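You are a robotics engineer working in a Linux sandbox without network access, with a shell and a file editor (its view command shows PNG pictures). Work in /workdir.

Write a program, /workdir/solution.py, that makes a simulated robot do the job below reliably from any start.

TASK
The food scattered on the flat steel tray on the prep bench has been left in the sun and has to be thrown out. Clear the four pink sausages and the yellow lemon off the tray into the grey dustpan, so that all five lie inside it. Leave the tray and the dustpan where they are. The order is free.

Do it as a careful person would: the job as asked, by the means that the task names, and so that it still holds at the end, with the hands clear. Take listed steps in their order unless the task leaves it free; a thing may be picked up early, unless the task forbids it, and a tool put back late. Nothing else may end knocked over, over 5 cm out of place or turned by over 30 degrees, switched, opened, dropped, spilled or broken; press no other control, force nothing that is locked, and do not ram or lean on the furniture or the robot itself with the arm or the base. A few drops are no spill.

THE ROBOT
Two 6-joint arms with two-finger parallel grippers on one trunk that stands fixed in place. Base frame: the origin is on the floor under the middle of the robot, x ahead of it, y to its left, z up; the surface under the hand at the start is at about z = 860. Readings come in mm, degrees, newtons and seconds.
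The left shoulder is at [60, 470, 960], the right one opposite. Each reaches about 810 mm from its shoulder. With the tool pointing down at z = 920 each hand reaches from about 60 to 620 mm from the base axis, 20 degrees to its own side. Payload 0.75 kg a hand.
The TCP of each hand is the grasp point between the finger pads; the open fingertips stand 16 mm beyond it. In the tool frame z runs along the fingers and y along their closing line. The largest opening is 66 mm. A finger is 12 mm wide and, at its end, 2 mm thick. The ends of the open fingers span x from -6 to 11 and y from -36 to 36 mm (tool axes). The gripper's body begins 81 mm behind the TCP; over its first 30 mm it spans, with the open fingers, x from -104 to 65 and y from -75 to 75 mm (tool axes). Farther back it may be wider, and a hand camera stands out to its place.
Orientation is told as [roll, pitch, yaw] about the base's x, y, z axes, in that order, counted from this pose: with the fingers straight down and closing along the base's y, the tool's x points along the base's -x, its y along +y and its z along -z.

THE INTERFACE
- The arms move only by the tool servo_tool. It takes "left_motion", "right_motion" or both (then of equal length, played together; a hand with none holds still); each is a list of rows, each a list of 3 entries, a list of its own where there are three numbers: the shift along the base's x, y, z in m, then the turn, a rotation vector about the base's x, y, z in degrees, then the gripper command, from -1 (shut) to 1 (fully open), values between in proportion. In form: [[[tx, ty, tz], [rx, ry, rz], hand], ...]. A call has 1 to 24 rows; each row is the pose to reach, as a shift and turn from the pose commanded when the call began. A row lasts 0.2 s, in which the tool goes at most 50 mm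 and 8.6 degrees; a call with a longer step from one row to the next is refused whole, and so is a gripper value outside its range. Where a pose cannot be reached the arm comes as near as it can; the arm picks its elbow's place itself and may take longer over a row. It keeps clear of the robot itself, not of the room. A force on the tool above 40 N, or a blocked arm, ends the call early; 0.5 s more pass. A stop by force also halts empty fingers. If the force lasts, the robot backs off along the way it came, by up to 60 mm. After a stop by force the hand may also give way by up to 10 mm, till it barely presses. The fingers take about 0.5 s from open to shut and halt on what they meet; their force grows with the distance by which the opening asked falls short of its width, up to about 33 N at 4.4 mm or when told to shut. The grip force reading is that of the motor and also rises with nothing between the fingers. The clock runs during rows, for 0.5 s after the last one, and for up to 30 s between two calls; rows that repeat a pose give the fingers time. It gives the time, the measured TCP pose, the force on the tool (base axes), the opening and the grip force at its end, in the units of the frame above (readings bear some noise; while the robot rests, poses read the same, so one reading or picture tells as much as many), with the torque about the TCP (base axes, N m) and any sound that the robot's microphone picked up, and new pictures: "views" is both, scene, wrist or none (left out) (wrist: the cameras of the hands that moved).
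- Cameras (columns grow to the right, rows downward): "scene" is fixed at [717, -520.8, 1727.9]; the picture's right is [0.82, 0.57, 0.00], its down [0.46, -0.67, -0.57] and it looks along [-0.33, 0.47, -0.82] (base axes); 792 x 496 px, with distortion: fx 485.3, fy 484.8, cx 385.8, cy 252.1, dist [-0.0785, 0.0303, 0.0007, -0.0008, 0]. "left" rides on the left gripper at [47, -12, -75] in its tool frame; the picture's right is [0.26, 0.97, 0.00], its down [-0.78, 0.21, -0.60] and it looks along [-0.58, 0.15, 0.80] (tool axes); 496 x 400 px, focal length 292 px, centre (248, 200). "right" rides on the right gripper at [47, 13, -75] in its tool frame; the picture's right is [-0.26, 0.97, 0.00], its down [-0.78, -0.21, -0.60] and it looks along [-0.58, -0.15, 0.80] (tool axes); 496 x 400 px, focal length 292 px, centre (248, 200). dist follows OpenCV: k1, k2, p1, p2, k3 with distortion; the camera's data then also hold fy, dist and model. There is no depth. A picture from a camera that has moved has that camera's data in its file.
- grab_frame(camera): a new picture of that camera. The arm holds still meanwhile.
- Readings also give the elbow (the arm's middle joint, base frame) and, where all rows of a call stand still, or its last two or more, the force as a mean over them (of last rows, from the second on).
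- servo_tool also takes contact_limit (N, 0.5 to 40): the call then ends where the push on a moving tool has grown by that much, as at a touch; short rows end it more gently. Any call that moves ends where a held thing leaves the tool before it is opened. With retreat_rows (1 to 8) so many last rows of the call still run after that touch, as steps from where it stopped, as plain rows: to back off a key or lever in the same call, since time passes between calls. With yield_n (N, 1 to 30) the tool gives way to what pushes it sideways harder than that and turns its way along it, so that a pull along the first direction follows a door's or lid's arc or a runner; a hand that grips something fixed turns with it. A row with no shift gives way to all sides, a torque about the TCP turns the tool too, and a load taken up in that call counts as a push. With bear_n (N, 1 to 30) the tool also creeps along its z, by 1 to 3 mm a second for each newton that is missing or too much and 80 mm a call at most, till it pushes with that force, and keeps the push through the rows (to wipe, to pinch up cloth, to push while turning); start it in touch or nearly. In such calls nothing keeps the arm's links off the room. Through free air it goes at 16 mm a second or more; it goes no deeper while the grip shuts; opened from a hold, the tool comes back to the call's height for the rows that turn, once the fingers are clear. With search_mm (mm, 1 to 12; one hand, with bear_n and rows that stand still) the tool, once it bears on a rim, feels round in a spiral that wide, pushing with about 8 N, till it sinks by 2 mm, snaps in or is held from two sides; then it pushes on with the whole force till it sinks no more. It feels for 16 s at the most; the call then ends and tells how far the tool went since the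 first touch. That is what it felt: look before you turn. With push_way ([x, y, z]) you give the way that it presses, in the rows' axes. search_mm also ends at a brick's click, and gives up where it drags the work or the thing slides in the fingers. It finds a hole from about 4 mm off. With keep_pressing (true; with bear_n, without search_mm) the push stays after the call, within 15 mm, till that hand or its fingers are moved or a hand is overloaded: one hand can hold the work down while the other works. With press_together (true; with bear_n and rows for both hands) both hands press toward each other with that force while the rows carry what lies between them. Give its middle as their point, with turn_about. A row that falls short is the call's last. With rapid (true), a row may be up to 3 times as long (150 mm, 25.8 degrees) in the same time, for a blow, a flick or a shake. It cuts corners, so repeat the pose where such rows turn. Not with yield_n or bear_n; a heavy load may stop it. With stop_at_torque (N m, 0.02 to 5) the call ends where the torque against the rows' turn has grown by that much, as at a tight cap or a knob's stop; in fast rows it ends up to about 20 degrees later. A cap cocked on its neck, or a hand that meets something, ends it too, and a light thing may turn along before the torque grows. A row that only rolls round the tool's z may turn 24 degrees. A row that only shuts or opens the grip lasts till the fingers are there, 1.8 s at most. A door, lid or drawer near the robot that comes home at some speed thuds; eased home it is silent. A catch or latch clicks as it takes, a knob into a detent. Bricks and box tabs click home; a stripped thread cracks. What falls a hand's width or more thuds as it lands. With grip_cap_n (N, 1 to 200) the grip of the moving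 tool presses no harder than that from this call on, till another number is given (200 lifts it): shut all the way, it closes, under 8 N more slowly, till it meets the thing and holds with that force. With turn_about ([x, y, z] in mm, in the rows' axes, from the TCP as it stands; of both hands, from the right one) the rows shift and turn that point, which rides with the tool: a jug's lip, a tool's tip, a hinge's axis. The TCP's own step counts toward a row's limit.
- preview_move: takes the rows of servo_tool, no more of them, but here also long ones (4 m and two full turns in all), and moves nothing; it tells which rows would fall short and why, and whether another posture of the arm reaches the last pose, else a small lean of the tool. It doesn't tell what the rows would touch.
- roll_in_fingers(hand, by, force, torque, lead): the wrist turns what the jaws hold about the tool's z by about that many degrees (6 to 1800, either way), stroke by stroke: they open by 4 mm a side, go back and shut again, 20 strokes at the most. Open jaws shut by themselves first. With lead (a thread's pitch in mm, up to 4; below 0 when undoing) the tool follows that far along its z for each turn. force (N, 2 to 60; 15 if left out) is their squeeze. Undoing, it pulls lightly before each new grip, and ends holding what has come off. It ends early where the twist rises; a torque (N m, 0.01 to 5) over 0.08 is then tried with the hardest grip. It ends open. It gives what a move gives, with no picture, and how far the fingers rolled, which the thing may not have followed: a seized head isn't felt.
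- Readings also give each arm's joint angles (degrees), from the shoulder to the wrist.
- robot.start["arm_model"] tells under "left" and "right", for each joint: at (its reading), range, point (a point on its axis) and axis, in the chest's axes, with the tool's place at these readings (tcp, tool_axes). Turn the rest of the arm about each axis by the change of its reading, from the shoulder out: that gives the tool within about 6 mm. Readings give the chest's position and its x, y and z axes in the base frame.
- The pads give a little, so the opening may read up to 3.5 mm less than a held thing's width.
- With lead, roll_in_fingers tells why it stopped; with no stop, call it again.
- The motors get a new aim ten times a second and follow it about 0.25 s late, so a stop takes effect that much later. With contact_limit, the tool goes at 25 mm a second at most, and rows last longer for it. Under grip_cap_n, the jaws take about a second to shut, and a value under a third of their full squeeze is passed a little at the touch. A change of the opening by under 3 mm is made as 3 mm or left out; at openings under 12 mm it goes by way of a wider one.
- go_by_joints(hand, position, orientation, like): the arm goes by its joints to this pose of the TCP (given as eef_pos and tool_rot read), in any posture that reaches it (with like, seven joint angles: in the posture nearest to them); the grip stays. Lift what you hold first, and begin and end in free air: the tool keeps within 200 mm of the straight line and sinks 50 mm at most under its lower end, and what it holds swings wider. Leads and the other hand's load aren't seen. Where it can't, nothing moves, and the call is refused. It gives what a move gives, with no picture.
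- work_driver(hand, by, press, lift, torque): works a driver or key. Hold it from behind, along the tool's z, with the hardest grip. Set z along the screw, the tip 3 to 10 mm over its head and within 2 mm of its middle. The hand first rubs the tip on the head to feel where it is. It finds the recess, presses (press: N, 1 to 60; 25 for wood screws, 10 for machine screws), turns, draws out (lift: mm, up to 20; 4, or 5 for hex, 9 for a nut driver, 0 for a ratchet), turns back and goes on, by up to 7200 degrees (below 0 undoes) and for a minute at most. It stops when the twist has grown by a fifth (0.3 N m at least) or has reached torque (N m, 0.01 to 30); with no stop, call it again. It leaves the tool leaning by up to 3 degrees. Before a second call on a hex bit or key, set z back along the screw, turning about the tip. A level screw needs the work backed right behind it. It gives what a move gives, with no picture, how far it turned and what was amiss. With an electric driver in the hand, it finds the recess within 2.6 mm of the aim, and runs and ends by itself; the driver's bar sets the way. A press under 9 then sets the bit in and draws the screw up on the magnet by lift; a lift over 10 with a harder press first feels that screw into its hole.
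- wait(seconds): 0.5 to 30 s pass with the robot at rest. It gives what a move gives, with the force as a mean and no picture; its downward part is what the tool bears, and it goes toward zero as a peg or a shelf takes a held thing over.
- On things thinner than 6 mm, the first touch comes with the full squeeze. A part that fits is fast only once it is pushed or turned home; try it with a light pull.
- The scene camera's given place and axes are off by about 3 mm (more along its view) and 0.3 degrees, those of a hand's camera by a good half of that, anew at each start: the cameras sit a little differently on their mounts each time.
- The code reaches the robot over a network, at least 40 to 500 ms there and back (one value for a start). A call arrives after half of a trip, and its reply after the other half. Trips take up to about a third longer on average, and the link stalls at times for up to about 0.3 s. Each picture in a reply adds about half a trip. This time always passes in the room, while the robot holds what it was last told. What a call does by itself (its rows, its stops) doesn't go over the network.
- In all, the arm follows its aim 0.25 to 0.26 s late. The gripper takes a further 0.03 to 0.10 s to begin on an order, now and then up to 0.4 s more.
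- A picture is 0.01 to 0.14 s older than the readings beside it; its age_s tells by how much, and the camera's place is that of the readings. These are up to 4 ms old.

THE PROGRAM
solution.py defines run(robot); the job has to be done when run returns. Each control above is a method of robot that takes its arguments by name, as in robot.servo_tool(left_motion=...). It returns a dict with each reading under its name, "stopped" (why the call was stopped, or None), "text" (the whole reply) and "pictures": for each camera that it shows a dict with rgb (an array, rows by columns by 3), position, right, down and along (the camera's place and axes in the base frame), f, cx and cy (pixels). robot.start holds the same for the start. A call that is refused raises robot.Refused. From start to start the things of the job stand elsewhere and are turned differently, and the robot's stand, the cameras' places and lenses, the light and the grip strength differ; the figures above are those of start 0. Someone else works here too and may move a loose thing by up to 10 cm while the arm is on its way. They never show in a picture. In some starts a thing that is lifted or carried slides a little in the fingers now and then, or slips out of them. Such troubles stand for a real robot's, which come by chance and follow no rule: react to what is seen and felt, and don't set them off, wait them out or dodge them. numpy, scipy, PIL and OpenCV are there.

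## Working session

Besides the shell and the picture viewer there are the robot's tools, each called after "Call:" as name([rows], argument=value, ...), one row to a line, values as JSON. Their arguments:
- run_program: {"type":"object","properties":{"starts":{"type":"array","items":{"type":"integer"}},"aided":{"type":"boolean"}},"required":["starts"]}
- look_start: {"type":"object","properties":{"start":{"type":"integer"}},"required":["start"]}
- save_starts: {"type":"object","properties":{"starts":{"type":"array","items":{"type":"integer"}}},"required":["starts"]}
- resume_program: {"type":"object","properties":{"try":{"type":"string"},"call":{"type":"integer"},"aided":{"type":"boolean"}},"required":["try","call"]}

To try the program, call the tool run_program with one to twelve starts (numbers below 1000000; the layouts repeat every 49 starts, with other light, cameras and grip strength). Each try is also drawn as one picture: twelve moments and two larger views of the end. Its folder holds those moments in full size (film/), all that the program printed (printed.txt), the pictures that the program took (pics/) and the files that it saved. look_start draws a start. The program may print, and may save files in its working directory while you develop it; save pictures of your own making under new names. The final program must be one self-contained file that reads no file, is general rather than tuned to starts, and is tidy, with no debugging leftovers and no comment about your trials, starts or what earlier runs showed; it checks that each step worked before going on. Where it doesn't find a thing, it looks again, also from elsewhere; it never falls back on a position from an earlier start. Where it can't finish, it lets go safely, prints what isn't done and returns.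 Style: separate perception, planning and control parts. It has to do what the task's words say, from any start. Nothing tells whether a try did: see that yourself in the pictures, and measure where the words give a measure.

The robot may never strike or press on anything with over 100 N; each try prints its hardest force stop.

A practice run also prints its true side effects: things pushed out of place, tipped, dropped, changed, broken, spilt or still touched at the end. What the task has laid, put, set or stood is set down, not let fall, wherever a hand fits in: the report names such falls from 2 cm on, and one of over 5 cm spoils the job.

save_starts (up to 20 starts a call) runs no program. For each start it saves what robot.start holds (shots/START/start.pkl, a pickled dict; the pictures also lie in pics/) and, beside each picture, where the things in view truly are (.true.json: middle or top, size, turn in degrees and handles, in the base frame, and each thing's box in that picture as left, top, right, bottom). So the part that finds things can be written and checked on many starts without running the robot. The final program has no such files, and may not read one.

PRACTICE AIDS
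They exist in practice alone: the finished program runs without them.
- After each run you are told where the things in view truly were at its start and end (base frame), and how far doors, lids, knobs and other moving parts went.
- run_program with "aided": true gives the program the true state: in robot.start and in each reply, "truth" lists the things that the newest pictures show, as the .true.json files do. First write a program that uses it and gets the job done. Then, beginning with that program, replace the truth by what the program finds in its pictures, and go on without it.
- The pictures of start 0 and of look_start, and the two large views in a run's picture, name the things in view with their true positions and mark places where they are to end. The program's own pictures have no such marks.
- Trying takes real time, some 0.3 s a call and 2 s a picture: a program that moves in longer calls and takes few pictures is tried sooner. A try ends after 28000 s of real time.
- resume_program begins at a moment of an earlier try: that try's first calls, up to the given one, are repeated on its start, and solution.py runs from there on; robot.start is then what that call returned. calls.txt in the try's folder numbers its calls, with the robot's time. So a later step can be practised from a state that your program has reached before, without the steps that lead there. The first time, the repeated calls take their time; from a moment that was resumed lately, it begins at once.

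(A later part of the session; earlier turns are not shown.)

```bash
cd /workdir/dev; cat src/30_*.py
```

```text
# ================================================================ perception

PLAN_CELL = 2.5
PLAN = np.dstack(np.meshgrid(np.arange(130, 950, PLAN_CELL), np.arange(-500, 500, PLAN_CELL)))


def sample(image, pixels):
    return map_coordinates(image, [pixels[..., 1], pixels[..., 0]], order=1, mode="nearest")


class View:
    """One picture: its lens, its colour signals and the pixels that the robot leaves free."""

    def __init__(self, reply, camera):
        picture = reply["pictures"][camera]
        self.camera, self.distortion = camera, picture.get("dist")
        self.focal = np.array([picture["f"], picture.get("fy", picture["f"])])
        self.centre = np.array([picture["cx"], picture["cy"]])
        self.given = shift(picture["position"])
        self.given[:3, :3] = Rotation.from_matrix(
            np.array([picture[key] for key in ("right", "down", "along")]).T).as_matrix()
        self.grain = 2.0 if camera == "scene" else 5.0
        red, green, blue = colours = self.balanced(picture["rgb"])
        pink = np.maximum(red - green - 0.4 * np.maximum(green - blue, 0), 0) / (0.1 * red + 7)
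        closed = cv2.morphologyEx(pink, cv2.MORPH_CLOSE, np.ones((11, 11)))
        pink = np.where(picture["rgb"][..., 0] > 250, closed, pink)
        yellow = np.maximum(np.minimum(red, green) - blue, 0) / (0.3 * green + 25)
        self.signals = np.array([-np.log(colours.mean(0) + 10) / 0.3, pink, yellow], np.float32)
        self.shades = np.log(colours + 30)
        redness, warmth = np.log((red + 5) / (green + 5)), np.log((green + 5) / (blue + 5))
        self.tints = {PINK: ramp(pink, 0.2, 0.7) * ramp(redness, 0.5, 0.38)
                      * ramp(warmth - 0.6 * redness, 0.14, 0.06) * ramp(red, 70, 130),
                      YELLOW: ramp(warmth - 2 * np.abs(redness - 0.07), 0.2, 0.45)
                      * ramp(yellow, 0.5, 1.0)}
        self.free = np.zeros(picture["rgb"].shape[:2], np.uint8)
        self.free[3:-3, 3:-3] = 1
        if camera == "scene":
            self.mask_arms(reply)
        else:
            self.width = reply[camera + "_gripper_width"]
            self.mount = inverse(read_pose(reply, camera)) @ self.given

    @staticmethod
    def balanced(rgb):
        """The smoothed colour channels, after a white balance on the grey surfaces."""
        smooth = cv2.GaussianBlur(rgb.astype(np.float32), (0, 0), 0.8)
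        red, green, blue = cv2.split(smooth)
        cast = np.log((smooth[..., ::2] + 4) / (green[..., None] + 4))
        grey = (smooth.min(-1) > 70) & (smooth.max(-1) < 250) & (np.abs(cast) < [0.2, 0.13]).all(-1)
        if grey.sum() > 500:
            unclipped = np.clip((255 - green) / 20, 0, 1)
            red = red * np.exp(-np.median(cast[grey, 0]) * unclipped)
            blue = blue * np.exp(-np.median(cast[grey, 1]) * unclipped)
        return np.array([red, green, blue], np.float32)

    def mask_arms(self, reply):
        for hand in HANDS:
            tool, elbow = read_pose(reply, hand), reply[hand + "_elbow"]
            tip, palm, wrist = carry(tool, np.outer([0, -90, -WRIST_TO_TCP], Z))
            across = carry(tool, np.array([[-95, 0, -120], [55, 0, -95]]))
            for ends, radii in (((shoulder_at(SIDE[hand]), elbow), (45, 45)), ((elbow, wrist), (45, 45)),
                                ((wrist, palm), (60, 95)), ((palm, tip), (70, 35)), (across, (40, 30))):
                self.blot(self.free, self.given, np.linspace(*ends, 12), np.linspace(*radii, 12))

    def blot(self, mask, camera, centres, radii):
        """Clears from a mask what these balls cover."""
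        depths = (centres - camera[:3, 3]) @ camera[:3, 2]
        for (u, v), depth, radius in zip(self.project(camera, centres), depths, radii):
            if depth > 2 * radius:
                cv2.circle(mask, (int(u), int(v)), int(self.focal[0] * radius / depth), 0, -1)

    def mask_fingers(self, mount):
        covered = np.zeros_like(self.free)
        for part in (*on_fingers(BLADE, self.width), *on_fingers(KNUCKLE, self.width)):
            cv2.fillConvexPoly(covered, cv2.convexHull(self.project(mount, part).astype(np.int32)), 1)
        self.free[cv2.dilate(covered, np.ones((11, 11))) > 0] = 0

    def project(self, camera, points):
        local = (points - camera[..., None, :3, 3]) @ camera[..., :3, :3]
        depth = np.maximum(local[..., 2], 1.0)
        x, y = local[..., 0] / depth, local[..., 1] / depth
        if self.distortion is not None:
            k1, k2, p1, p2, k3 = self.distortion
            r = np.minimum(x * x + y * y, 2)
            gain = 1 + r * (k1 + r * (k2 + r * k3))
            x, y = (x * gain + 2 * p1 * x * y + p2 * (r + 2 * x * x),
                    y * gain + 2 * p2 * x * y + p1 * (r + 2 * y * y))
        return np.stack([x, y], -1) * self.focal + self.centre

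    def index(self, pixels):
        u, v = np.moveaxis(np.clip(np.rint(pixels), 0, np.array(self.free.shape[::-1]) - 1), -1, 0)
        return v.astype(int), u.astype(int)

    def shows(self, pixels):
        return self.free[self.index(pixels)] > 0

    def trace(self, camera, points, normals):
        """Pixels of outline points, their outward directions, and pixels gained that way per mm."""
        pixels = self.project(camera, points)
        slopes = np.stack([(self.project(camera, points + 0.1 * axis) - pixels) / 0.1
                           for axis in np.eye(3)], -1)
        along = np.einsum("nij,nj->ni", slopes, np.cross(normals, unit(points - camera[:3, 3])))
        outward = unit(along[:, ::-1] * [-1, 1])
        outward *= np.sign(np.einsum("ni,nij,nj->n", outward, slopes, normals))[:, None]
        return pixels, outward, np.einsum("ni,nij->nj", outward, slopes)

    def nearest_edges(self, signal, pixels, outward, reach, masked):
        """How far outward of each pixel the signal falls off most steeply, and a weight 0 to 1."""
        steps = np.arange(-reach - 2, reach + 3)
        line = pixels[:, None] + steps[:, None] * outward[:, None]
        profile = sample(self.signals[signal], line)
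        fall = profile[:, :-2] - profile[:, 2:]
        if signal != DARK and self.camera != "scene":
            shades = np.stack([sample(shade, line) for shade in self.shades], -1)
            contrast = np.maximum(norm(shades[:, :-2] - shades[:, 2:]) - 0.05, 0)
            fall = np.maximum(fall, -0.05) + 0.6 * contrast / (contrast + 0.25)
        before, at, after = fall[:, :-2], fall[:, 1:-1], fall[:, 2:]
        peak = (at >= before) & (at >= after)
        if masked:
            peak &= self.shows(line[:, :-4]) & self.shows(line[:, 4:])
        best = (at * peak * (1 - 0.5 * (steps[2:-2] / (reach + 1)) ** 2)).argmax(1)
        before, at, after, peak = (a[np.arange(len(best)), best] for a in (before, at, after, peak))
        fine = np.clip(0.5 * (before - after) / np.minimum(before - 2 * at + after, -1e-6), -0.5, 0.5)
        return best - reach + fine, peak * np.clip((at - 0.08) / 0.25, 0, 1)

    def support(self, signal, pixels, outward):
        """How well the picture's edges run along each of a batch of outlines."""
        image = cv2.GaussianBlur(self.signals[signal], (0, 0), 1.5)
        fall = -np.dstack([cv2.Sobel(image, -1, 1, 0), cv2.Sobel(image, -1, 0, 1)]) / 4
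        fall = cv2.GaussianBlur(fall * (self.free / (norm(fall) + 0.15))[..., None], (0, 0), 1.5)
        return (fall[self.index(pixels)] * outward).sum((-1, -2))

    def plan_view(self, camera, image, height):
        """The image as seen from above on a level plane; zero where it isn't in view."""
        points = np.dstack([PLAN, np.full(PLAN.shape[:2], height)])
        pixels = self.project(camera, points)
        usable = self.shows(pixels) & (unit(points - camera[:3, 3])[..., 2] < -0.35)
        plan = cv2.remap(image, pixels.astype(np.float32), None, cv2.INTER_LINEAR)
        return cv2.GaussianBlur(plan * usable, (0, 0), 1.0)


def best_matches(plan, pattern, level, stride, count):
    """The best places (x, y, yaw) for a pattern's middle among the cells above a level."""
    cells = np.argwhere(plan[::stride, ::stride] > level) * stride
    yaws, pad = np.arange(0, 180, 6), 70
    padded = np.pad(plan, pad)
    middles = (cells + pad) @ [padded.shape[1], 1]

    def mean(x0, x1, y0, y1):
        spots = [(x, y, 0) for x in np.linspace(x0, x1, 2 + (x1 - x0) // 20)
                 for y in np.linspace(y0, y1, 2 + (y1 - y0) // 20)]
        steps = np.rint(carry(turn(2, yaws), np.array(spots)) / PLAN_CELL).astype(int)
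        return sum(padded.take(middles[:, None] + step)
                   for step in (steps @ [1, padded.shape[1], 0]).T) / len(spots)

    values, places, best = pattern(mean), PLAN[tuple(cells.T)], []
    while len(best) < count and values.size and values.max() > 0.4:
        cell, yaw = np.unravel_index(values.argmax(), values.shape)
        best.append((*places[cell], yaws[yaw]))
        values[norm(places - places[cell]) < 8 * stride + 12] = 0
    return best


def lip_pattern(mean):
    lip = np.minimum(mean(-14, 14, -108, -10), mean(-14, 14, 10, 108))
    around = np.maximum(mean(-42, -30, -95, 95), mean(30, 42, -95, 95))
    beside = mean(-14, 14, -148, -132) + mean(-14, 14, 132, 148)
    return lip - 0.7 * around - 0.15 * beside


def sausage_pattern(mean):
    flanks = mean(-50, 50, -30, -22) + mean(-50, 50, 22, 30)
    ends = mean(-85, -70, -8, 8) + mean(70, 85, -8, 8)
    return np.minimum(mean(-52, 0, -7, 7), mean(0, 52, -7, 7)) - 0.35 * (flanks + ends)


def lemon_pattern(mean):
    flanks = mean(-25, 25, -55, -42) + mean(-25, 25, 42, 55)
    ends = mean(-70, -55, -15, 15) + mean(55, 70, -15, 15)
    return mean(-33, 33, -20, 20) - 0.25 * (flanks + ends)


def best_rim(view, camera):
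    """How well the tray's rim, a thin bright line, shows at its likeliest pose, and that pose."""
    lines = cv2.morphologyEx(view.signals[DARK], cv2.MORPH_BLACKHAT, np.ones((5, 5)))
    plan, found = view.plan_view(camera, np.minimum(lines / 0.3, 1), TRAY_RIM - 1), []
    for yaw in range(180):
        corners = 100 + carry(turn(2, yaw), TRAY.CORNERS)[:, :2] / PLAN_CELL
        rim = cv2.polylines(np.zeros((201, 201)), [np.int32(16 * corners)], True, 1, shift=4)
        scores = cv2.filter2D(plan, -1, rim / rim.sum(), borderType=cv2.BORDER_CONSTANT)
        found.append((scores.max(), *PLAN.reshape(-1, 2)[scores.argmax()], yaw))
    score, x, y, yaw = max(found)
    return score, pose_of([x, y, TRAY_RIM, yaw, 0, 0])


class Thing:
    """A shape and its six numbers in the state: its pose in the base frame, or in its holder's."""

    def __init__(self, shape, slot):
        self.shape, self.slot = shape, slot
        self.known, self.verified, self.holder, self.last_pose = False, False, None, None


Edges = namedtuple("Edges", "thing offsets weights jacobian")


class Fit:
    """A state, with how many points of each outline are in view and how many lie on edges."""

    def __init__(self, state, covariance, edges, close):
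        self.state, self.covariance, self.seen, self.matched = state, covariance, Counter(), Counter()
        for thing, offsets, weights, _ in edges:
            if thing:
                self.seen[thing], self.matched[thing] = len(offsets), weights @ (np.abs(offsets) < close)

    def evidence(self, thing):
        return 1.6 * self.matched[thing] - 0.6 * self.seen[thing]

    def doubtful(self, share):
        """The things in view of whose outline less than this share was found."""
        return [thing for thing, seen in self.seen.items()
                if seen >= (60 if thing.shape is DUSTPAN else 20) and self.matched[thing] < share * seen]

    def confirmed(self):
        return [thing for thing, seen in self.seen.items() if self.matched[thing] > max(12, 0.45 * seen)]


class World:
    """A Kalman filter over the poses of the things and the errors of the cameras and joints.

    It is updated by fitting the things' outlines to the edges in each picture, so the hands are
    known best relative to what they have just looked at.
    """
    WOBBLE = np.array([1.5, 1.5, 1.5, 0.4, 0.4, 0.4])
    RESTING = np.array([15.0, 15.0, 1.5, 12.0, 1.0, 2.0])
    LEANING = np.array([15.0, 15.0, 12.0, 12.0, 12.0, 20.0])
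    FLAT = np.array([15.0, 15.0, 0.1, 6.0, 0.02, 0.02])
    RESTLESS = {DUSTPAN: [0.3, 0.3, 0.0, 0.1, 0.0, 0.0], SAUSAGE: [0.4, 0.4, 0.1, 0.4, 0.1, 0.4],
                LEMON: [1.2, 1.2, 0.2, 5.0, 0.3, 0.0]}
    NUDGED = {DUSTPAN: [2.0, 2.0, 0.0, 0.7, 0.0, 0.0], SAUSAGE: [2.0, 2.0, 0.3, 2.0, 0.3, 0.3],
              LEMON: [2.0, 2.0, 0.3, 2.0, 0.3, 0.0]}
    GRASPED = np.array([3.0, 2.0, 3.0, 4.0, 6.0, 6.0])
    SLIDING = np.array([1.5, 0.5, 1.5, 2.0, 3.0, 3.0])
    RELEASED = {SAUSAGE: [6.0, 6.0, 2.0, 6.0, 2.0, 3.0], LEMON: [12.0, 12.0, 1.5, 12.0, 2.0, 1.0]}

    def __init__(self, reply):
        self.state, self.covariance = np.zeros(0), np.zeros((0, 0))
        self.scene_error = self.allot([3, 3, 3, 0.3, 0.3, 0.3])
        self.joint_error = {hand: self.allot([1.5, 1.5, 2, 2.5, 2.5, 2.5]) for hand in HANDS}
        self.wobble = {hand: self.allot(self.WOBBLE) for hand in HANDS}
        self.mount_error = {hand: self.allot([1.3, 1.3, 1.3]) for hand in HANDS}
        self.pan = Thing(DUSTPAN, self.allot(self.FLAT))
        self.food = [Thing(shape, self.allot(self.RESTING)) for shape in FOOD]
        self.joints = {hand: joints_of(hand, read_pose(reply, hand)) for hand in HANDS}

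    def allot(self, spread):
        slot = len(self.state) + np.arange(len(spread))
        self.state = np.pad(self.state, (0, len(slot)))
        self.covariance = np.pad(self.covariance, (0, len(slot)))
        self.covariance[slot, slot] = np.square(spread)
        return slot

    def put(self, thing, pose, spread, holder=None):
        self.state[thing.slot] = six_of(pose)
        self.covariance[thing.slot] = self.covariance[:, thing.slot] = 0
        self.covariance[thing.slot, thing.slot] = np.square(spread)
        thing.known, thing.holder = True, holder

    def grasp(self, thing, hand):
        """From now on the thing rides with this hand, whose fingers have centred it."""
        own = inverse(self.tool(hand) @ DOWN) @ self.pose(thing)
        pinched = min(carry(own, thing.shape.spine), key=norm)
        self.put(thing, shift(-pinched * Y) @ own, self.GRASPED, hand)

    def forget(self, thing):
        if thing.known:
            thing.last_pose = self.pose(thing)
            thing.known, thing.verified, thing.holder = False, False, None

    def loosen(self, thing, spread):
        self.covariance[thing.slot, thing.slot] += np.square(spread)

    def known(self):
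        return [thing for thing in [self.pan] + self.food if thing.known]

    def missing(self):
        return [thing for thing in [self.pan] + self.food if not thing.known]

    def held(self, hand):
        return [thing for thing in self.food if thing.holder == hand]

    def tool(self, hand, state=None):
        """Where the tool truly is."""
        state = self.state if state is None else state
        pose = forward(hand, self.joints[hand] + state[self.joint_error[hand]])
        return displaced(pose, state[self.wobble[hand]])

    def joints_for(self, hand, tool):
        """What the joints read when the tool truly has this pose."""
        steady = displaced(tool, -self.state[self.wobble[hand]])
        return joints_of(hand, steady) - self.state[self.joint_error[hand]]

    def pose(self, thing, state=None):
        state = self.state if state is None else state
        own = pose_of(state[thing.slot])
        return self.tool(thing.holder, state) @ DOWN @ own if thing.holder else own

    def camera(self, view, state=None):
        state = self.state if state is None else state
        if view.camera == "scene":
            return displaced(view.given, state[self.scene_error])
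        return self.tool(view.camera, state) @ shift(state[self.mount_error[view.camera]]) @ view.mount

    def follow(self, reply):
        """Takes in new readings; the part of the error that depends on posture fades with travel."""
        for hand in HANDS:
            joints, slot = joints_of(hand, read_pose(reply, hand)), self.wobble[hand]
            kept = np.exp(-norm(joints - self.joints[hand]) / 60)
            self.joints[hand] = joints
            self.state[slot] *= kept
            self.covariance[slot] *= kept
            self.covariance[:, slot] *= kept
            self.covariance[slot, slot] += (1 - kept ** 2) * self.WOBBLE ** 2

    def observe(self, reply, camera):
        """Updates all from one picture; returns the things that it clearly confirms."""
        view = View(reply, camera)
        if camera != "scene":
            view.mask_fingers(shift(self.state[self.mount_error[camera]]) @ view.mount)
        for thing in self.known():
            self.loosen(thing, self.SLIDING if thing.holder else self.RESTLESS[thing.shape])
        fit = self.fit(view, self.state)
        if camera != "scene" and fit.doubtful(0.75):
            fit = max(fit, self.fit(view, self.aim_search(view)), key=self.merit)
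        gone = [thing for thing in fit.doubtful(0.3) if self.absent(view, fit.state, thing)]
        for thing in gone:
            self.forget(thing)
        fit = self.fit(view, fit.state) if gone else fit
        self.state, self.covariance = fit.state, fit.covariance
        for thing in self.missing():
            fit = self.find(view, thing, fit)
        for thing in fit.doubtful(0.75):
            if thing in fit.doubtful(self.usual_share(thing, camera)):
                fit = self.find(view, thing, fit)
        for thing in fit.confirmed():
            thing.verified |= camera != "scene"
        return fit.confirmed()

    def usual_share(self, thing, camera):
        """The share of a thing's outline that is found unless the thing lies elsewhere."""
        if thing.holder:
            return 0.55 if thing.shape is SAUSAGE and camera != "scene" else 0.0
        return 0.55 if thing is self.pan and camera != "scene" else 0.75

    def merit(self, fit):
        change = fit.state - self.state
        return sum(fit.matched.values()) - change @ np.linalg.solve(self.covariance, change)

    def absent(self, view, state, thing):
        """Whether a thing without edges also lacks its colour where its middle is in view."""
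        if thing.holder or thing is self.pan:
            return not thing.holder
        pixels = view.project(self.camera(view, state), carry(self.pose(thing, state), thing.shape.core))
        colour = sample(view.signals[thing.shape.signal], pixels[view.shows(pixels)])
        return len(colour) >= 3 and np.mean(colour > 0.5) < 0.4

    def outlines(self, view, state, only=None):
        """For each known thing, the traced points of its outline that are in plain view."""
        camera, things = self.camera(view, state), self.known()
        poses = {thing: self.pose(thing, state) for thing in things}
        eyes = {thing: (inverse(poses[thing]) @ camera)[:3, 3] for thing in things}
        for thing in [only] if only else things:
            points, normals = thing.shape.outline(eyes[thing])
            points, normals = carry(poses[thing], points), normals @ poses[thing][:3, :3].T
            sight = camera[:3, 3] - points
            clear = view.shows(view.project(camera, points)) & (sight[:, 2] > 0.55 * norm(sight) - 85)
            for other in things:
                clear &= ~other.shape.hides(eyes[other], carry(inverse(poses[other]), points))
            cells = view.project(camera, points[clear]) // view.grain @ [1, 1000]
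            kept = np.flatnonzero(clear)[np.unique(cells, return_index=True)[1]]
            if len(kept):
                yield thing, points[kept], *view.trace(camera, points[kept], normals[kept])

    def sensitivity(self, pose_at, state, slots, points, gains):
        """How far points that ride on a pose move in the picture as the state changes."""
        pose, result = pose_at(state), np.zeros((len(points), len(state)))
        levers = np.c_[gains, np.radians(np.cross(points - pose[:3, 3], gains))]
        for slot in slots:
            nudged = state.copy()
            nudged[slot] += 0.01
            result[:, slot] = levers @ difference(pose, pose_at(nudged)) / 0.01
        return result

    def hand_slots(self, hand):
        return np.r_[self.joint_error[hand], self.wobble[hand]] if hand else np.zeros(0, int)

    def measure(self, view, state, reach):
        """How far the picture's edges lie from the outlines of the things and of the fingers."""
        camera, rows = self.camera(view, state), []
        slots = (self.scene_error if view.camera == "scene" else
                 np.r_[self.hand_slots(view.camera), self.mount_error[view.camera]])
        for thing, points, pixels, outward, gains in self.outlines(view, state):
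            offsets, weights = view.nearest_edges(thing.shape.signal, pixels, outward, reach, True)
            if thing.shape is not DUSTPAN:
                depths = np.outer(norm(gains) * thing.shape.radius, [0.35, 0.7]) - offsets[:, None]
                inside = pixels[:, None] - depths[..., None] * outward[:, None]
                weights *= ramp(sample(view.signals[thing.shape.signal], inside).max(1), 0.1, 0.4)
            own = np.r_[thing.slot, self.hand_slots(thing.holder)]
            jacobian = (self.sensitivity(lambda s: self.pose(thing, s), state, own, points, gains)
                        - self.sensitivity(lambda s: self.camera(view, s), state, slots, points, gains))
            rows.append(Edges(thing, offsets, weights, jacobian))
        if view.camera != "scene" and view.width > 50:
            slot = self.mount_error[view.camera]
            mount = shift(state[slot]) @ view.mount
            pixels, outward, gains = view.trace(mount, *finger_edges(view.width).outline(mount[:3, 3]))
            offsets, weights = view.nearest_edges(DARK, pixels, outward, reach, False)
            jacobian = np.zeros((len(pixels), len(state)))
            jacobian[:, slot] = -gains
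            weights *= (np.abs(pixels - view.centre) < view.centre).all(1)
            rows.append(Edges(None, offsets, weights, jacobian))
        return rows

    def fit(self, view, state):
        prior = information = inverse(self.covariance)
        rows = []
        for reach in (6, 4, 3, 3, 2) if view.camera == "scene" else (18, 12, 8, 5, 3, 3):
            rows = self.measure(view, state, reach)
            if not rows:
                break
            offsets, weights, jacobian = (np.concatenate(part) for part in list(zip(*rows))[1:])
            step, noise = np.zeros(len(state)), 2.0 if view.camera == "scene" else 3.5
            for _ in range(4):
                trust = weights / (1 + ((offsets - jacobian @ step) * 3 / reach) ** 2) / noise ** 2
                information = prior + jacobian.T @ (jacobian * trust[:, None])
                step = np.linalg.solve(information,
                                       jacobian.T @ (trust * offsets) - prior @ (state - self.state))
            state = state + step
        return Fit(state, inverse(information), rows, 1.0 if view.camera == "scene" else 2.5)

    def aim_search(self, view):
        """The state at which a hand camera, turned by a few degrees, best explains the edges."""
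        hand, angles = view.camera, np.arange(-7.2, 7.3, 0.8)
        tool, camera = self.tool(hand), self.camera(view)
        spins = np.stack(np.meshgrid(angles, angles, angles[::2]), -1).reshape(-1, 3) @ camera[:3, :3].T
        turned = shift(np.tile(tool[:3, 3], (len(spins), 1)))
        turned[:, :3, :3] = Rotation.from_rotvec(spins, degrees=True).as_matrix() @ tool[:3, :3]
        cameras = turned @ inverse(tool) @ camera
        scores = sum(view.support(thing.shape.signal, view.project(cameras, points), outward)
                     for thing, points, _, outward, _ in self.outlines(view, self.state)
                     if not thing.holder)
        state = self.state.copy()
        state[self.wobble[hand][3:]] += spins[np.argmax(scores * np.exp(-norm(spins) ** 2 / 400))]
        return state

    def dustpan_guesses(self, view):
        dark = np.clip(view.signals[DARK] - np.median(view.signals[DARK]), -2, 2)
        plan = view.plan_view(self.camera(view), dark, BENCH + 3)
        guesses = [pose_of([x, y, BENCH, yaw + flip, 0, 0]) @ shift(-DUSTPAN.LIP_MIDDLE)
                   for x, y, yaw in best_matches(plan, lip_pattern, -0.5, 3, 5) for flip in (0, 180)]
        earlier = [] if self.pan.last_pose is None else [self.pan.last_pose]
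        return [self.slid(view, guess) for guess in guesses] + earlier

    def food_guesses(self, view, thing):
        """Poses at which the picture shows this thing's colour, where no other thing lies."""
        camera, shape, unexplained = self.camera(view), thing.shape, view.free.copy()
        for other in self.food:
            if other.known and other is not thing:
                view.blot(unexplained, camera, carry(self.pose(other), other.shape.spine),
                          other.shape.inner + 2)
        height = TRAY_FLOOR + shape.radius
        plan = view.plan_view(camera, view.tints[shape.signal] * unexplained, height)
        pattern, flips = (sausage_pattern, (0, 180)) if shape is SAUSAGE else (lemon_pattern, (0,))
        guesses = [pose_of([x, y, height, yaw + flip, 0, 0])
                   for x, y, yaw in best_matches(plan, pattern, 0.3, 1, 3) for flip in flips]
        if not thing.known:
            return guesses
        pose = self.pose(thing)
        return ([guess for guess in guesses if norm((guess - pose)[:3, 3]) < 70]
                + [pose @ shift(along * X) for along in (-28, -12, 12, 28)])

    def held_guesses(self, view, thing):
        """The likeliest poses in the hand of a thing that has slid or swung between the fingers."""
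        pose, pinch = pose_of(self.state[thing.slot]), shift(-GRIP_POINT[thing.shape])
        guesses = [pinch @ pose_of([x, 0, z, 0, swing, 0]) @ inverse(pinch) @ pose
                   for x, z, swing in product((-7, 0, 7), (-7, 0), range(-48, 91, 8))]

        def support(guess):
            state = self.state.copy()
            state[thing.slot] = six_of(guess)
            return sum((view.nearest_edges(thing.shape.signal, pixels, outward, 5, True)[1] - 0.5).sum()
                       for _, _, pixels, outward, _ in self.outlines(view, state, thing))

        return sorted(guesses, key=support)[-4:]

    def slid(self, view, pose):
        """The pose near this one at which the dustpan best explains the edges."""
        camera = self.camera(view)
        eye = (inverse(pose) @ camera)[:3, 3]
        points, normals = DUSTPAN.outline(eye)
        clear = ~DUSTPAN.hides(eye, points)
        outward = view.trace(inverse(pose) @ camera, points[clear], normals[clear])[1]
        grid = np.meshgrid(np.arange(-12, 13, 4), np.arange(-60, 61, 4), 0, np.arange(-6, 6.1, 1.5), 0, 0)
        changes = pose_of(np.stack(grid, -1).reshape(-1, 6))
        poses = pose @ shift(DUSTPAN.LIP_MIDDLE) @ changes @ shift(-DUSTPAN.LIP_MIDDLE)
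        return poses[view.support(DARK, view.project(camera, carry(poses, points[clear])), outward).argmax()]

    def find(self, view, thing, fit):
        """Tries new guesses at a thing; adopts and returns a clearly better fit, else the given one."""
        if thing is self.pan:
            guesses, spreads, least = self.dustpan_guesses(view), [self.FLAT], 60
        elif thing.holder:
            guesses, spreads, least = self.held_guesses(view, thing), [self.GRASPED], 14
        else:
            guesses, spreads, least = self.food_guesses(view, thing), [self.RESTING], 24
            spreads += [] if thing.known or view.camera == "scene" else [self.LEANING]
        known, rivals = thing.known, []
        for spread in spreads:
            for guess in [] if rivals else guesses:
                self.state, self.covariance = fit.state.copy(), fit.covariance.copy()
                self.put(thing, guess, spread, thing.holder)
                rival = self.fit(view, self.state)
                if (rival.matched[thing] > max(least, 0.55 * rival.seen[thing])
                        and rival.evidence(thing) > 1.1 * fit.evidence(thing) + 7):
                    rivals.append(rival)
        fit = max(rivals, key=lambda rival: rival.evidence(thing), default=fit)
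        self.state, self.covariance, thing.known = fit.state, fit.covariance, known or bool(rivals)
        return fit
```

```bash
cd /workdir/dev; cat src/40_*.py
```

```text
# ================================================================ planning

REACH, CLEAR_HEIGHT = 578.0, BENCH + 76.0
ENTRY_WIDTH = {SAUSAGE: 42.0, LEMON: OPEN}
RELEASE_WIDTH = {SAUSAGE: 31.0, LEMON: OPEN}

# A move is ten numbers. The grip: how far behind the middle, the tool's pitch, and its roll about
# the thing. The place in the dustpan: x, y, height above rest, heading, tilt and roll. Last, the
# side of the hand.
GRIP, PLACE, WHICH = slice(0, 3), slice(3, 9), 9
LOWEST = {SAUSAGE: np.array([0, 0, -14, -30, -110, 2, -360, -8, -30, -1]),
          LEMON: np.array([0, 0, -30, -30, -110, 1, -360, -15, -45, -1])}
HIGHEST = {SAUSAGE: np.array([33, 45, 14, 115, 110, 14, 360, 8, 30, 1]),
           LEMON: np.array([0, 48, 30, 105, 110, 6, 360, 15, 45, 1])}
DISLIKE = np.array([0.03, 0.015, 0.05, 0, 0, 0.1, 0, 0.1, 0.02, 0])

Load = namedtuple("Load", "shape flip")
Item = namedtuple("Item", "shape pose")
Step = namedtuple("Step", "hand thing flip grip stand")

FINGER_HULL = np.vstack([np.linspace(BLADE[0], KNUCKLE[0], 7), np.linspace(BLADE[0], BLADE[5], 7)[1:],
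                         np.linspace(BLADE[2], BLADE[6], 4), KNUCKLE[1:4]])
TIP_PATH = np.vstack([BLADE[[0, 2, 4]] - back * Z for back in range(0, 25, 3)])
LEFT_BODY_HULL = np.vstack([np.linspace((33, -75, -81), (33, 75, -81), 13),
                            np.linspace((-33, -75, -81), (-33, 75, -81), 5), (-104, 0, -81),
                            [(33, y, z) for y in (-75, -45, 45, 75) for z in (-91, -101, -111)],
                            [(x, y, z) for y in (-2, -13, -25)
                             for x, z in ((54, -68), (65, -81), (58, -96), (45, -84))]])


def hull(side, tool, width):
    """Points on the two fingers, and on the gripper's body and camera."""
    mirror = np.multiply.outer(side, Y)[..., None, :] + [1, 0, 1]
    return carry(tool, on_fingers(FINGER_HULL, width).reshape(-1, 3)), carry(tool, LEFT_BODY_HULL * mirror)


def grip_pose(shape, flip, grip):
    """The tool's pose in the frame of the thing that it holds."""
    behind, pitch, roll = np.moveaxis(grip, -1, 0)
    x = -behind * np.cos(np.radians(flip))
    slope = np.degrees(np.arctan(-2 * shape.bend * x / shape.length ** 2))
    return (shift(shape.centre_line(x)) @ turn(2, flip + slope) @ turn(0, roll) @ turn(1, -pitch)
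            @ DOWN @ shift(-GRIP_POINT[shape]))


def place_pose(shape, flip, place):
    """The thing's pose in the dustpan's frame at the moment of release."""
    six = place * [1, 1, 1, 1, -1, 1] + [0, 0, DUSTPAN.FLOOR + shape.radius, 0, 0, 0]
    return pose_of(six) @ turn(2, flip)


def lack(value, wanted, scale):
    return np.maximum(wanted - value, 0) / scale


def local(pose, points):
    return (points - pose[..., None, :3, 3]) @ pose[..., :3, :3]


def tool_faults(side, tool, width, pan, others):
    """Measures, zero when all is well, of overreach and of nearness to the dustpan and the food."""
    fingers, body = hull(side, tool, width)
    faults = [lack(REACH, norm(wrist_offset(side, tool)), 4),
              lack(body[..., 2].min(-1), TRAY_RIM + 6, 2)]
    for points, room in ((fingers, 4), (body, 7)):
        faults += [lack(gap.min(-1), room + 3, 2.5) for gap in DUSTPAN.gaps(local(pan, points))]
        faults += [lack(shape.gap(local(pose, points)).min(-1), room, 2.5) for shape, pose in others]
    return faults


def crowding(shape, pose, others, room):
    """The same for the nearness of a thing to the others, seen from above."""
    core, faults = carry(pose, shape.core), []
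    for other, at in others:
        gaps = other.gap(local(at, core * [1, 1, 0] + at[..., None, :3, 3] * Z)) - shape.radius
        faults += [lack(gaps[..., part].min(-1), room, 3) for part in (slice(0, 3), slice(3, 7))]
    return faults


def load_faults(shape, pose, pan):
    """The same for the place of a thing that is to be released in the dustpan."""
    core = local(pan, carry(pose, shape.core))
    faults = [lack(gap.min(-1) - shape.radius, 6, 2.5) for gap in DUSTPAN.gaps(core * [1, 1, 0])]
    return faults + [lack(DUSTPAN.LIP - core[..., 0].max(-1), shape.radius + 4, 3),
                     lack(DUSTPAN.HALF - np.abs(core[..., 1]).max(-1), shape.radius, 1),
                     lack(core[..., 2].min(-1), DUSTPAN.FLOOR + shape.radius, 2)]


def minimise(faults, guesses, lowest, highest, rounds=30):
    """Damped least squares from many guesses at once; returns the best's cost and numbers."""
    numbers = np.clip(guesses, lowest, highest).astype(float)
    damping, eye = np.full(len(numbers), 0.02), np.eye(numbers.shape[1])
    for done in range(rounds):
        values = faults(numbers[:, None] + 0.2 * np.vstack([0 * eye[0], eye]))
        now, slopes = values[:, 0], (values[:, 1:] - values[:, :1]) / 0.2
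        pull = -np.einsum("sdf,sf->sd", slopes, now)
        loose = ~((numbers <= lowest) & (pull < 0) | (numbers >= highest) & (pull > 0))
        slopes, pull = slopes * loose[..., None], pull * loose
        dampings = damping[:, None] * [0.2, 1, 5, 25, 1e9]
        matrices = (slopes @ slopes.transpose(0, 2, 1))[:, None] + dampings[..., None, None] * eye
        steps = np.linalg.solve(matrices, pull[:, None, :, None])[..., 0]
        trials = np.clip(numbers[:, None] + np.clip(steps, -25, 25), lowest, highest)
        costs = norm(faults(trials)) ** 2
        keep = np.argsort(costs.min(1))[:max(3, len(guesses) // 2 ** (done // 5))]
        choice = costs.argmin(1)[keep]
        numbers, damping = trials[keep, choice], np.clip(dampings[keep, choice], 1e-3, 2)
    return costs.min(), numbers[0]


def stacked(faults):
    return np.stack(np.broadcast_arrays(*faults), -1)


def cost_of(faults):
    return norm(stacked(faults)) ** 2


class Packing:
    """The cost of putting some loads into the dustpan, one after the other.

    The first may be bound to a side, and to a grip already taken or to the faults of taking one.
    """

    def __init__(self, pan, inside, loads, side=None, grip=None, pick=None):
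        self.pan, self.inside, self.loads = pan, list(inside), loads
        self.side, self.grip, self.pick = side, grip, pick
        self.lowest, self.highest = (np.array([table[load.shape] for load in loads])
                                     for table in (LOWEST, HIGHEST))
        if side:
            self.lowest[0, WHICH] = self.highest[0, WHICH] = side

    def faults(self, numbers):
        faults, others = [], list(self.inside)
        for index, (shape, flip) in enumerate(self.loads):
            move = np.split(numbers, len(self.loads), -1)[index]
            grip = grip_pose(shape, flip, move[..., GRIP])
            if index == 0:
                faults += self.pick(grip) if self.pick else []
                grip = grip if self.grip is None else self.grip
            pose = self.pan @ place_pose(shape, flip, move[..., PLACE])
            faults += tool_faults(np.sign(move[..., WHICH]), pose @ grip, RELEASE_WIDTH[shape],
                                  self.pan, others)
            faults += load_faults(shape, pose, self.pan) + crowding(shape, pose, others, 6)
            faults += list(np.moveaxis(move * DISLIKE, -1, 0)[DISLIKE > 0])
            others.append(Item(shape, pose))
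        return stacked(faults)

    def guess(self, random):
        """Loads at random places, the far ones first, each roughly pointing away from its arm."""
        shoulders = {side: local(self.pan, shoulder_at([side]))[0, :2] for side in (-1, 1)}
        spots = random.uniform([-15, -80], [105, 80], (len(self.loads), 2))
        spans = {side: norm(spots - shoulder) for side, shoulder in shoulders.items()}
        sides = np.sign(spans[-1] - spans[1] + random.normal(0, 60) + random.normal(0, 30, len(spots)))
        far = np.where(sides > 0, spans[1], spans[-1]) + random.normal(0, 50, len(spots))
        swing, moves = random.uniform(-50, 50), []
        for index in np.argsort(-far):
            side = self.side if self.side and not moves else sides[index]
            x, y = spots[index] - shoulders[side]
            moves += [[15, 35, 0, *spots[index], 6, np.degrees(np.arctan2(y, x)) + swing, 0, 0, side]]
        return np.array(moves)

    def varied(self, moves, random):
        """The same moves with one drawn anew, and perhaps with two of them swapped."""
        moves, (one, other, drawn) = moves.copy(), random.integers(len(moves), size=3)
        moves[one] = self.guess(random)[drawn]
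        if self.loads[one].shape is self.loads[other].shape and random.random() < 0.5:
            moves[[one, other]] = moves[[other, one]]
        return moves

    def solve(self, guesses):
        cost, numbers = minimise(self.faults, np.reshape(guesses, (len(guesses), -1)),
                                 self.lowest.ravel(), self.highest.ravel())
        return cost, numbers.reshape(len(self.loads), -1)

    def search(self, moves, random, effort):
        """Improves on the given moves, for up to so many rounds while they are poor."""
        cost, moves = self.solve([moves])
        for done in range(effort):
            if cost < (1 + done / 2) * len(moves):
                break
            fresh = [self.guess(random) for _ in range(48 if done % 3 == 0 else 0)]
            cost, moves = self.solve([moves, *fresh, *(self.varied(moves, random) for _ in range(30))])
        return cost, moves


def level(pose):
    return pose_of(six_of(pose) * [1, 1, 1, 1, 1, 0])


def resting(shape, pose):
    x, y, _, yaw, _, _ = six_of(pose)
    return pose_of([x, y, TRAY_FLOOR + shape.radius, yaw, 0, 0])


def underside(shape, pose):
    return carry(pose, shape.core)[:, 2].min() - shape.radius


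def forward_flip(pose):
    return 0 if pose[0, 0] > 0 else 180


class Planner:
    """Chooses which thing to move next, with which hand and grip, and where to put it.

    A thing that the hand best placed for the dustpan can't take is first moved to a stand: one of
    the places on the tray where food has been seen lying.
    """
    RELAY_COST = 5.0

    def __init__(self, world):
        self.world, self.random = world, np.random.default_rng(0)
        self.moves, self.stands, self.misses = np.zeros((0, 10)), {}, Counter()

    def in_pan(self, item):
        x, y, z = local(self.world.pose(self.world.pan), carry(item.pose, item.shape.core)).T
        return (x.min() > DUSTPAN.BACK and x.max() + item.shape.radius < DUSTPAN.LIP + 14
                and np.abs(y).max() < DUSTPAN.HALF - DUSTPAN.WALL and z.max() < DUSTPAN.TOP)

    def is_inside(self, thing):
        return (thing.known and self.world.pan.known and not thing.holder
                and self.in_pan(Item(thing.shape, self.world.pose(thing))))

    def outside(self):
        """The food still to be moved, sausages first."""
        things = [thing for thing in self.world.food if thing.known and not self.is_inside(thing)]
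        return sorted(things, key=lambda thing: thing.shape is LEMON)

    def others(self, thing):
        """The rest of the food; what has been lost from view counts as lying where it last did."""
        poses = {other: self.world.pose(other) if other.known else other.last_pose
                 for other in self.world.food if other is not thing}
        return [Item(other.shape, pose) for other, pose in poses.items() if pose is not None]

    def pick_faults(self, hand, thing, tool):
        """Faults of the tool's pose at a grasp and just before it."""
        pan, others = self.world.pose(self.world.pan), self.others(thing)
        twist, bend, roll = np.moveaxis(joints_of(hand, tool)[..., 3:], -1, 0)
        faults = [lack(bend, 20, 4), lack(116, bend, 2), lack(130, np.abs(twist), 4),
                  lack(160, np.abs(roll), 4)]
        for pose in (tool, tool @ shift(-30 * Z)):
            faults += tool_faults(SIDE[hand], pose, ENTRY_WIDTH[thing.shape], pan, others)
        return faults

    def packing(self, first, flip, **bonds):
        """The packing of this thing and then of the others, and the moves last found for it."""
        world = self.world
        loads = [Load(first.shape, flip)] + [Load(thing.shape, forward_flip(world.pose(thing)))
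                                             for thing in self.outside() if thing is not first]
        packing = Packing(world.pose(world.pan), filter(self.in_pan, self.others(first)), loads, **bonds)
        enough = len(self.moves) >= len(loads)
        return packing, self.moves[-len(loads):] if enough else packing.guess(self.random)

    def next_step(self):
        world, outside = self.world, self.outside()
        for thing in outside:
            pose = world.pose(thing)
            self.stands.setdefault(thing, pose @ turn(2, forward_flip(pose)))
        packing, moves = self.packing(outside[0], forward_flip(world.pose(outside[0])))
        least, self.moves = packing.search(moves, self.random, 9)
        main = "left" if self.moves[0, WHICH] > 0 else "right"
        alike = [thing for thing in outside if thing.shape is outside[0].shape]
        fewest = min(self.misses[thing] for thing in alike)
        choices = [(thing, flip) for thing in alike if self.misses[thing] <= fewest + 1
                   for flip in (0, 180)]
        options = [self.direct(main, choices)]
        if options[0][0] > least + self.RELAY_COST:
            cost, step = self.relay(main, choices)
            options += [self.direct(OTHER[main], choices),
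                        (least + self.RELAY_COST + cost, step, self.moves)]
        _, step, self.moves = min(options, key=lambda option: option[0])
        return step

    def direct(self, hand, choices):
        """The cost, step and moves if this hand takes the thing handiest to it into the dustpan."""
        def trouble(choice):
            thing, flip = choice
            tool = level(self.world.pose(thing)) @ grip_pose(thing.shape, flip, self.moves[0, GRIP])
            return (cost_of(self.pick_faults(hand, thing, tool))
                    + norm(wrist_offset(SIDE[hand], tool)) / 100)

        thing, flip = min(choices, key=trouble)
        pose = level(self.world.pose(thing))
        packing, moves = self.packing(thing, flip, side=SIDE[hand],
                                      pick=lambda grip: self.pick_faults(hand, thing, pose @ grip))
        cost, moves = packing.search(moves, self.random, 1)
        return cost, Step(hand, thing, flip, grip_pose(thing.shape, flip, moves[0, GRIP]), None), moves

    def relay(self, main, choices):
        """The cost and step of bringing a thing to a stand from which the main hand can take it."""
        options = []
        for (thing, flip), hand, stand in product(choices, HANDS, self.stands.values()):
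            shape = thing.shape
            numbers = np.clip(list(product((0, 12), range(0, 41, 10), (-12, 0, 12))),
                              LOWEST[shape][GRIP], HIGHEST[shape][GRIP])
            grips = grip_pose(shape, flip, numbers)
            stand = resting(shape, stand @ turn(2, flip))
            costs = norm(numbers * DISLIKE[GRIP]) ** 2 + cost_of(
                self.pick_faults(hand, thing, level(self.world.pose(thing)) @ grips)
                + self.pick_faults(hand, thing, stand @ grips)
                + self.pick_faults(main, thing, stand @ grip_pose(shape, flip, self.moves[0, GRIP]))
                + crowding(shape, stand, self.others(thing), 15))
            options.append((costs.min(), Step(hand, thing, flip, grips[costs.argmin()], stand)))
        return min(options, key=lambda option: option[0])

    def entry(self, step):
        """The sideways shift and the opening that put each fingertip into the middle of its gap.

        After a miss the fingers keep closer to the thing, as something unknown may be beside it.
        """
        shape, pose = step.thing.shape, self.world.pose(step.thing)
        widest = max(ENTRY_WIDTH[shape] - 8 * self.misses[step.thing], 2 * shape.radius + 4)
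        widths = np.arange(widest, 2 * shape.radius - 2, -1.0)
        paths = carry(level(pose) @ step.grip, on_fingers(TIP_PATH, widths))
        room = np.min([item.shape.gap(local(item.pose, paths)).min(-1)
                       for item in self.others(step.thing) + [Item(shape, pose)]], 0)
        one, other = widths[np.minimum(room, 7).argmax(0)] / 2
        return (one - other) / 2, one + other

    def grip_taken(self, step):
        """The grip as seen, less the thing's droop, which is undone as it is set down."""
        seen, planned = inverse(self.world.tool(step.hand)) @ self.world.pose(step.thing), inverse(step.grip)
        droop = np.degrees(np.arctan2(np.cross(planned[:3, 0], seen[:3, 0])[1],
                                      planned[::2, 0] @ seen[::2, 0]))
        pinch = shift(GRIP_POINT[step.thing.shape])
        return inverse(pinch @ turn(1, -droop) @ inverse(pinch) @ seen)

    def choose_place(self, step, effort):
        """Fits the moves to the grip that has been taken and to what lies in the dustpan."""
        packing, moves = self.packing(step.thing, step.flip, side=SIDE[step.hand],
                                      grip=self.grip_taken(step))
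        self.moves = packing.search(moves, self.random, effort if len(moves) == len(self.moves) else 3)[1]

    def release_pose(self, step):
        if step.stand is not None:
            return shift(2 * Z) @ step.stand @ self.grip_taken(step)
        place = place_pose(step.thing.shape, step.flip, self.moves[0, PLACE])
        return self.world.pose(self.world.pan) @ place @ self.grip_taken(step)

    def raised(self, hand, tool):
        """The same pose, lifted till the hand and what it holds pass over all else."""
        world = self.world
        heights = [points[:, 2].min() for points in hull(SIDE[hand], tool, OPEN)]
        heights += [underside(thing.shape, tool @ inverse(world.tool(hand)) @ world.pose(thing))
                    for thing in world.held(hand)]
        return lifted(hand, tool, max(CLEAR_HEIGHT - min(heights), 0))


def within_reach(hand, tool, most=np.inf):
    """The same pose, drawn back towards the shoulder by up to so much if it is too far."""
    x, y, z = offset = wrist_offset(SIDE[hand], tool)
    excess = np.hypot(x, y) - np.sqrt(max(REACH ** 2 - z * z, 0))
    return shift(-np.clip(excess, 0, most) * unit(offset * [1, 1, 0])) @ tool


def lifted(hand, tool, height):
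    return within_reach(hand, shift(height * Z) @ tool, height / 3)


def lookout(hand, spot, height=190.0, swing=0.0):
    """A pose, as upright as the reach allows, from which the hand's camera sees this spot."""
    x, y = spot[:2] - shoulder_at(SIDE[hand])[:2]
    heading = 0.8 * np.degrees(np.arctan2(y, x)) + swing
    for pitch in range(0, 41, 5):
        tool = tool_pose([*spot[:2], BENCH], heading, pitch)
        sight = unit(tool[:3, :3] @ [-0.33, 0.1 * SIDE[hand], 1])
        tool = shift(sight * (height - 2 * pitch) / sight[2]) @ tool @ shift(14 * -X)
        if norm(wrist_offset(SIDE[hand], tool)) < REACH:
            break
    return within_reach(hand, tool)
```

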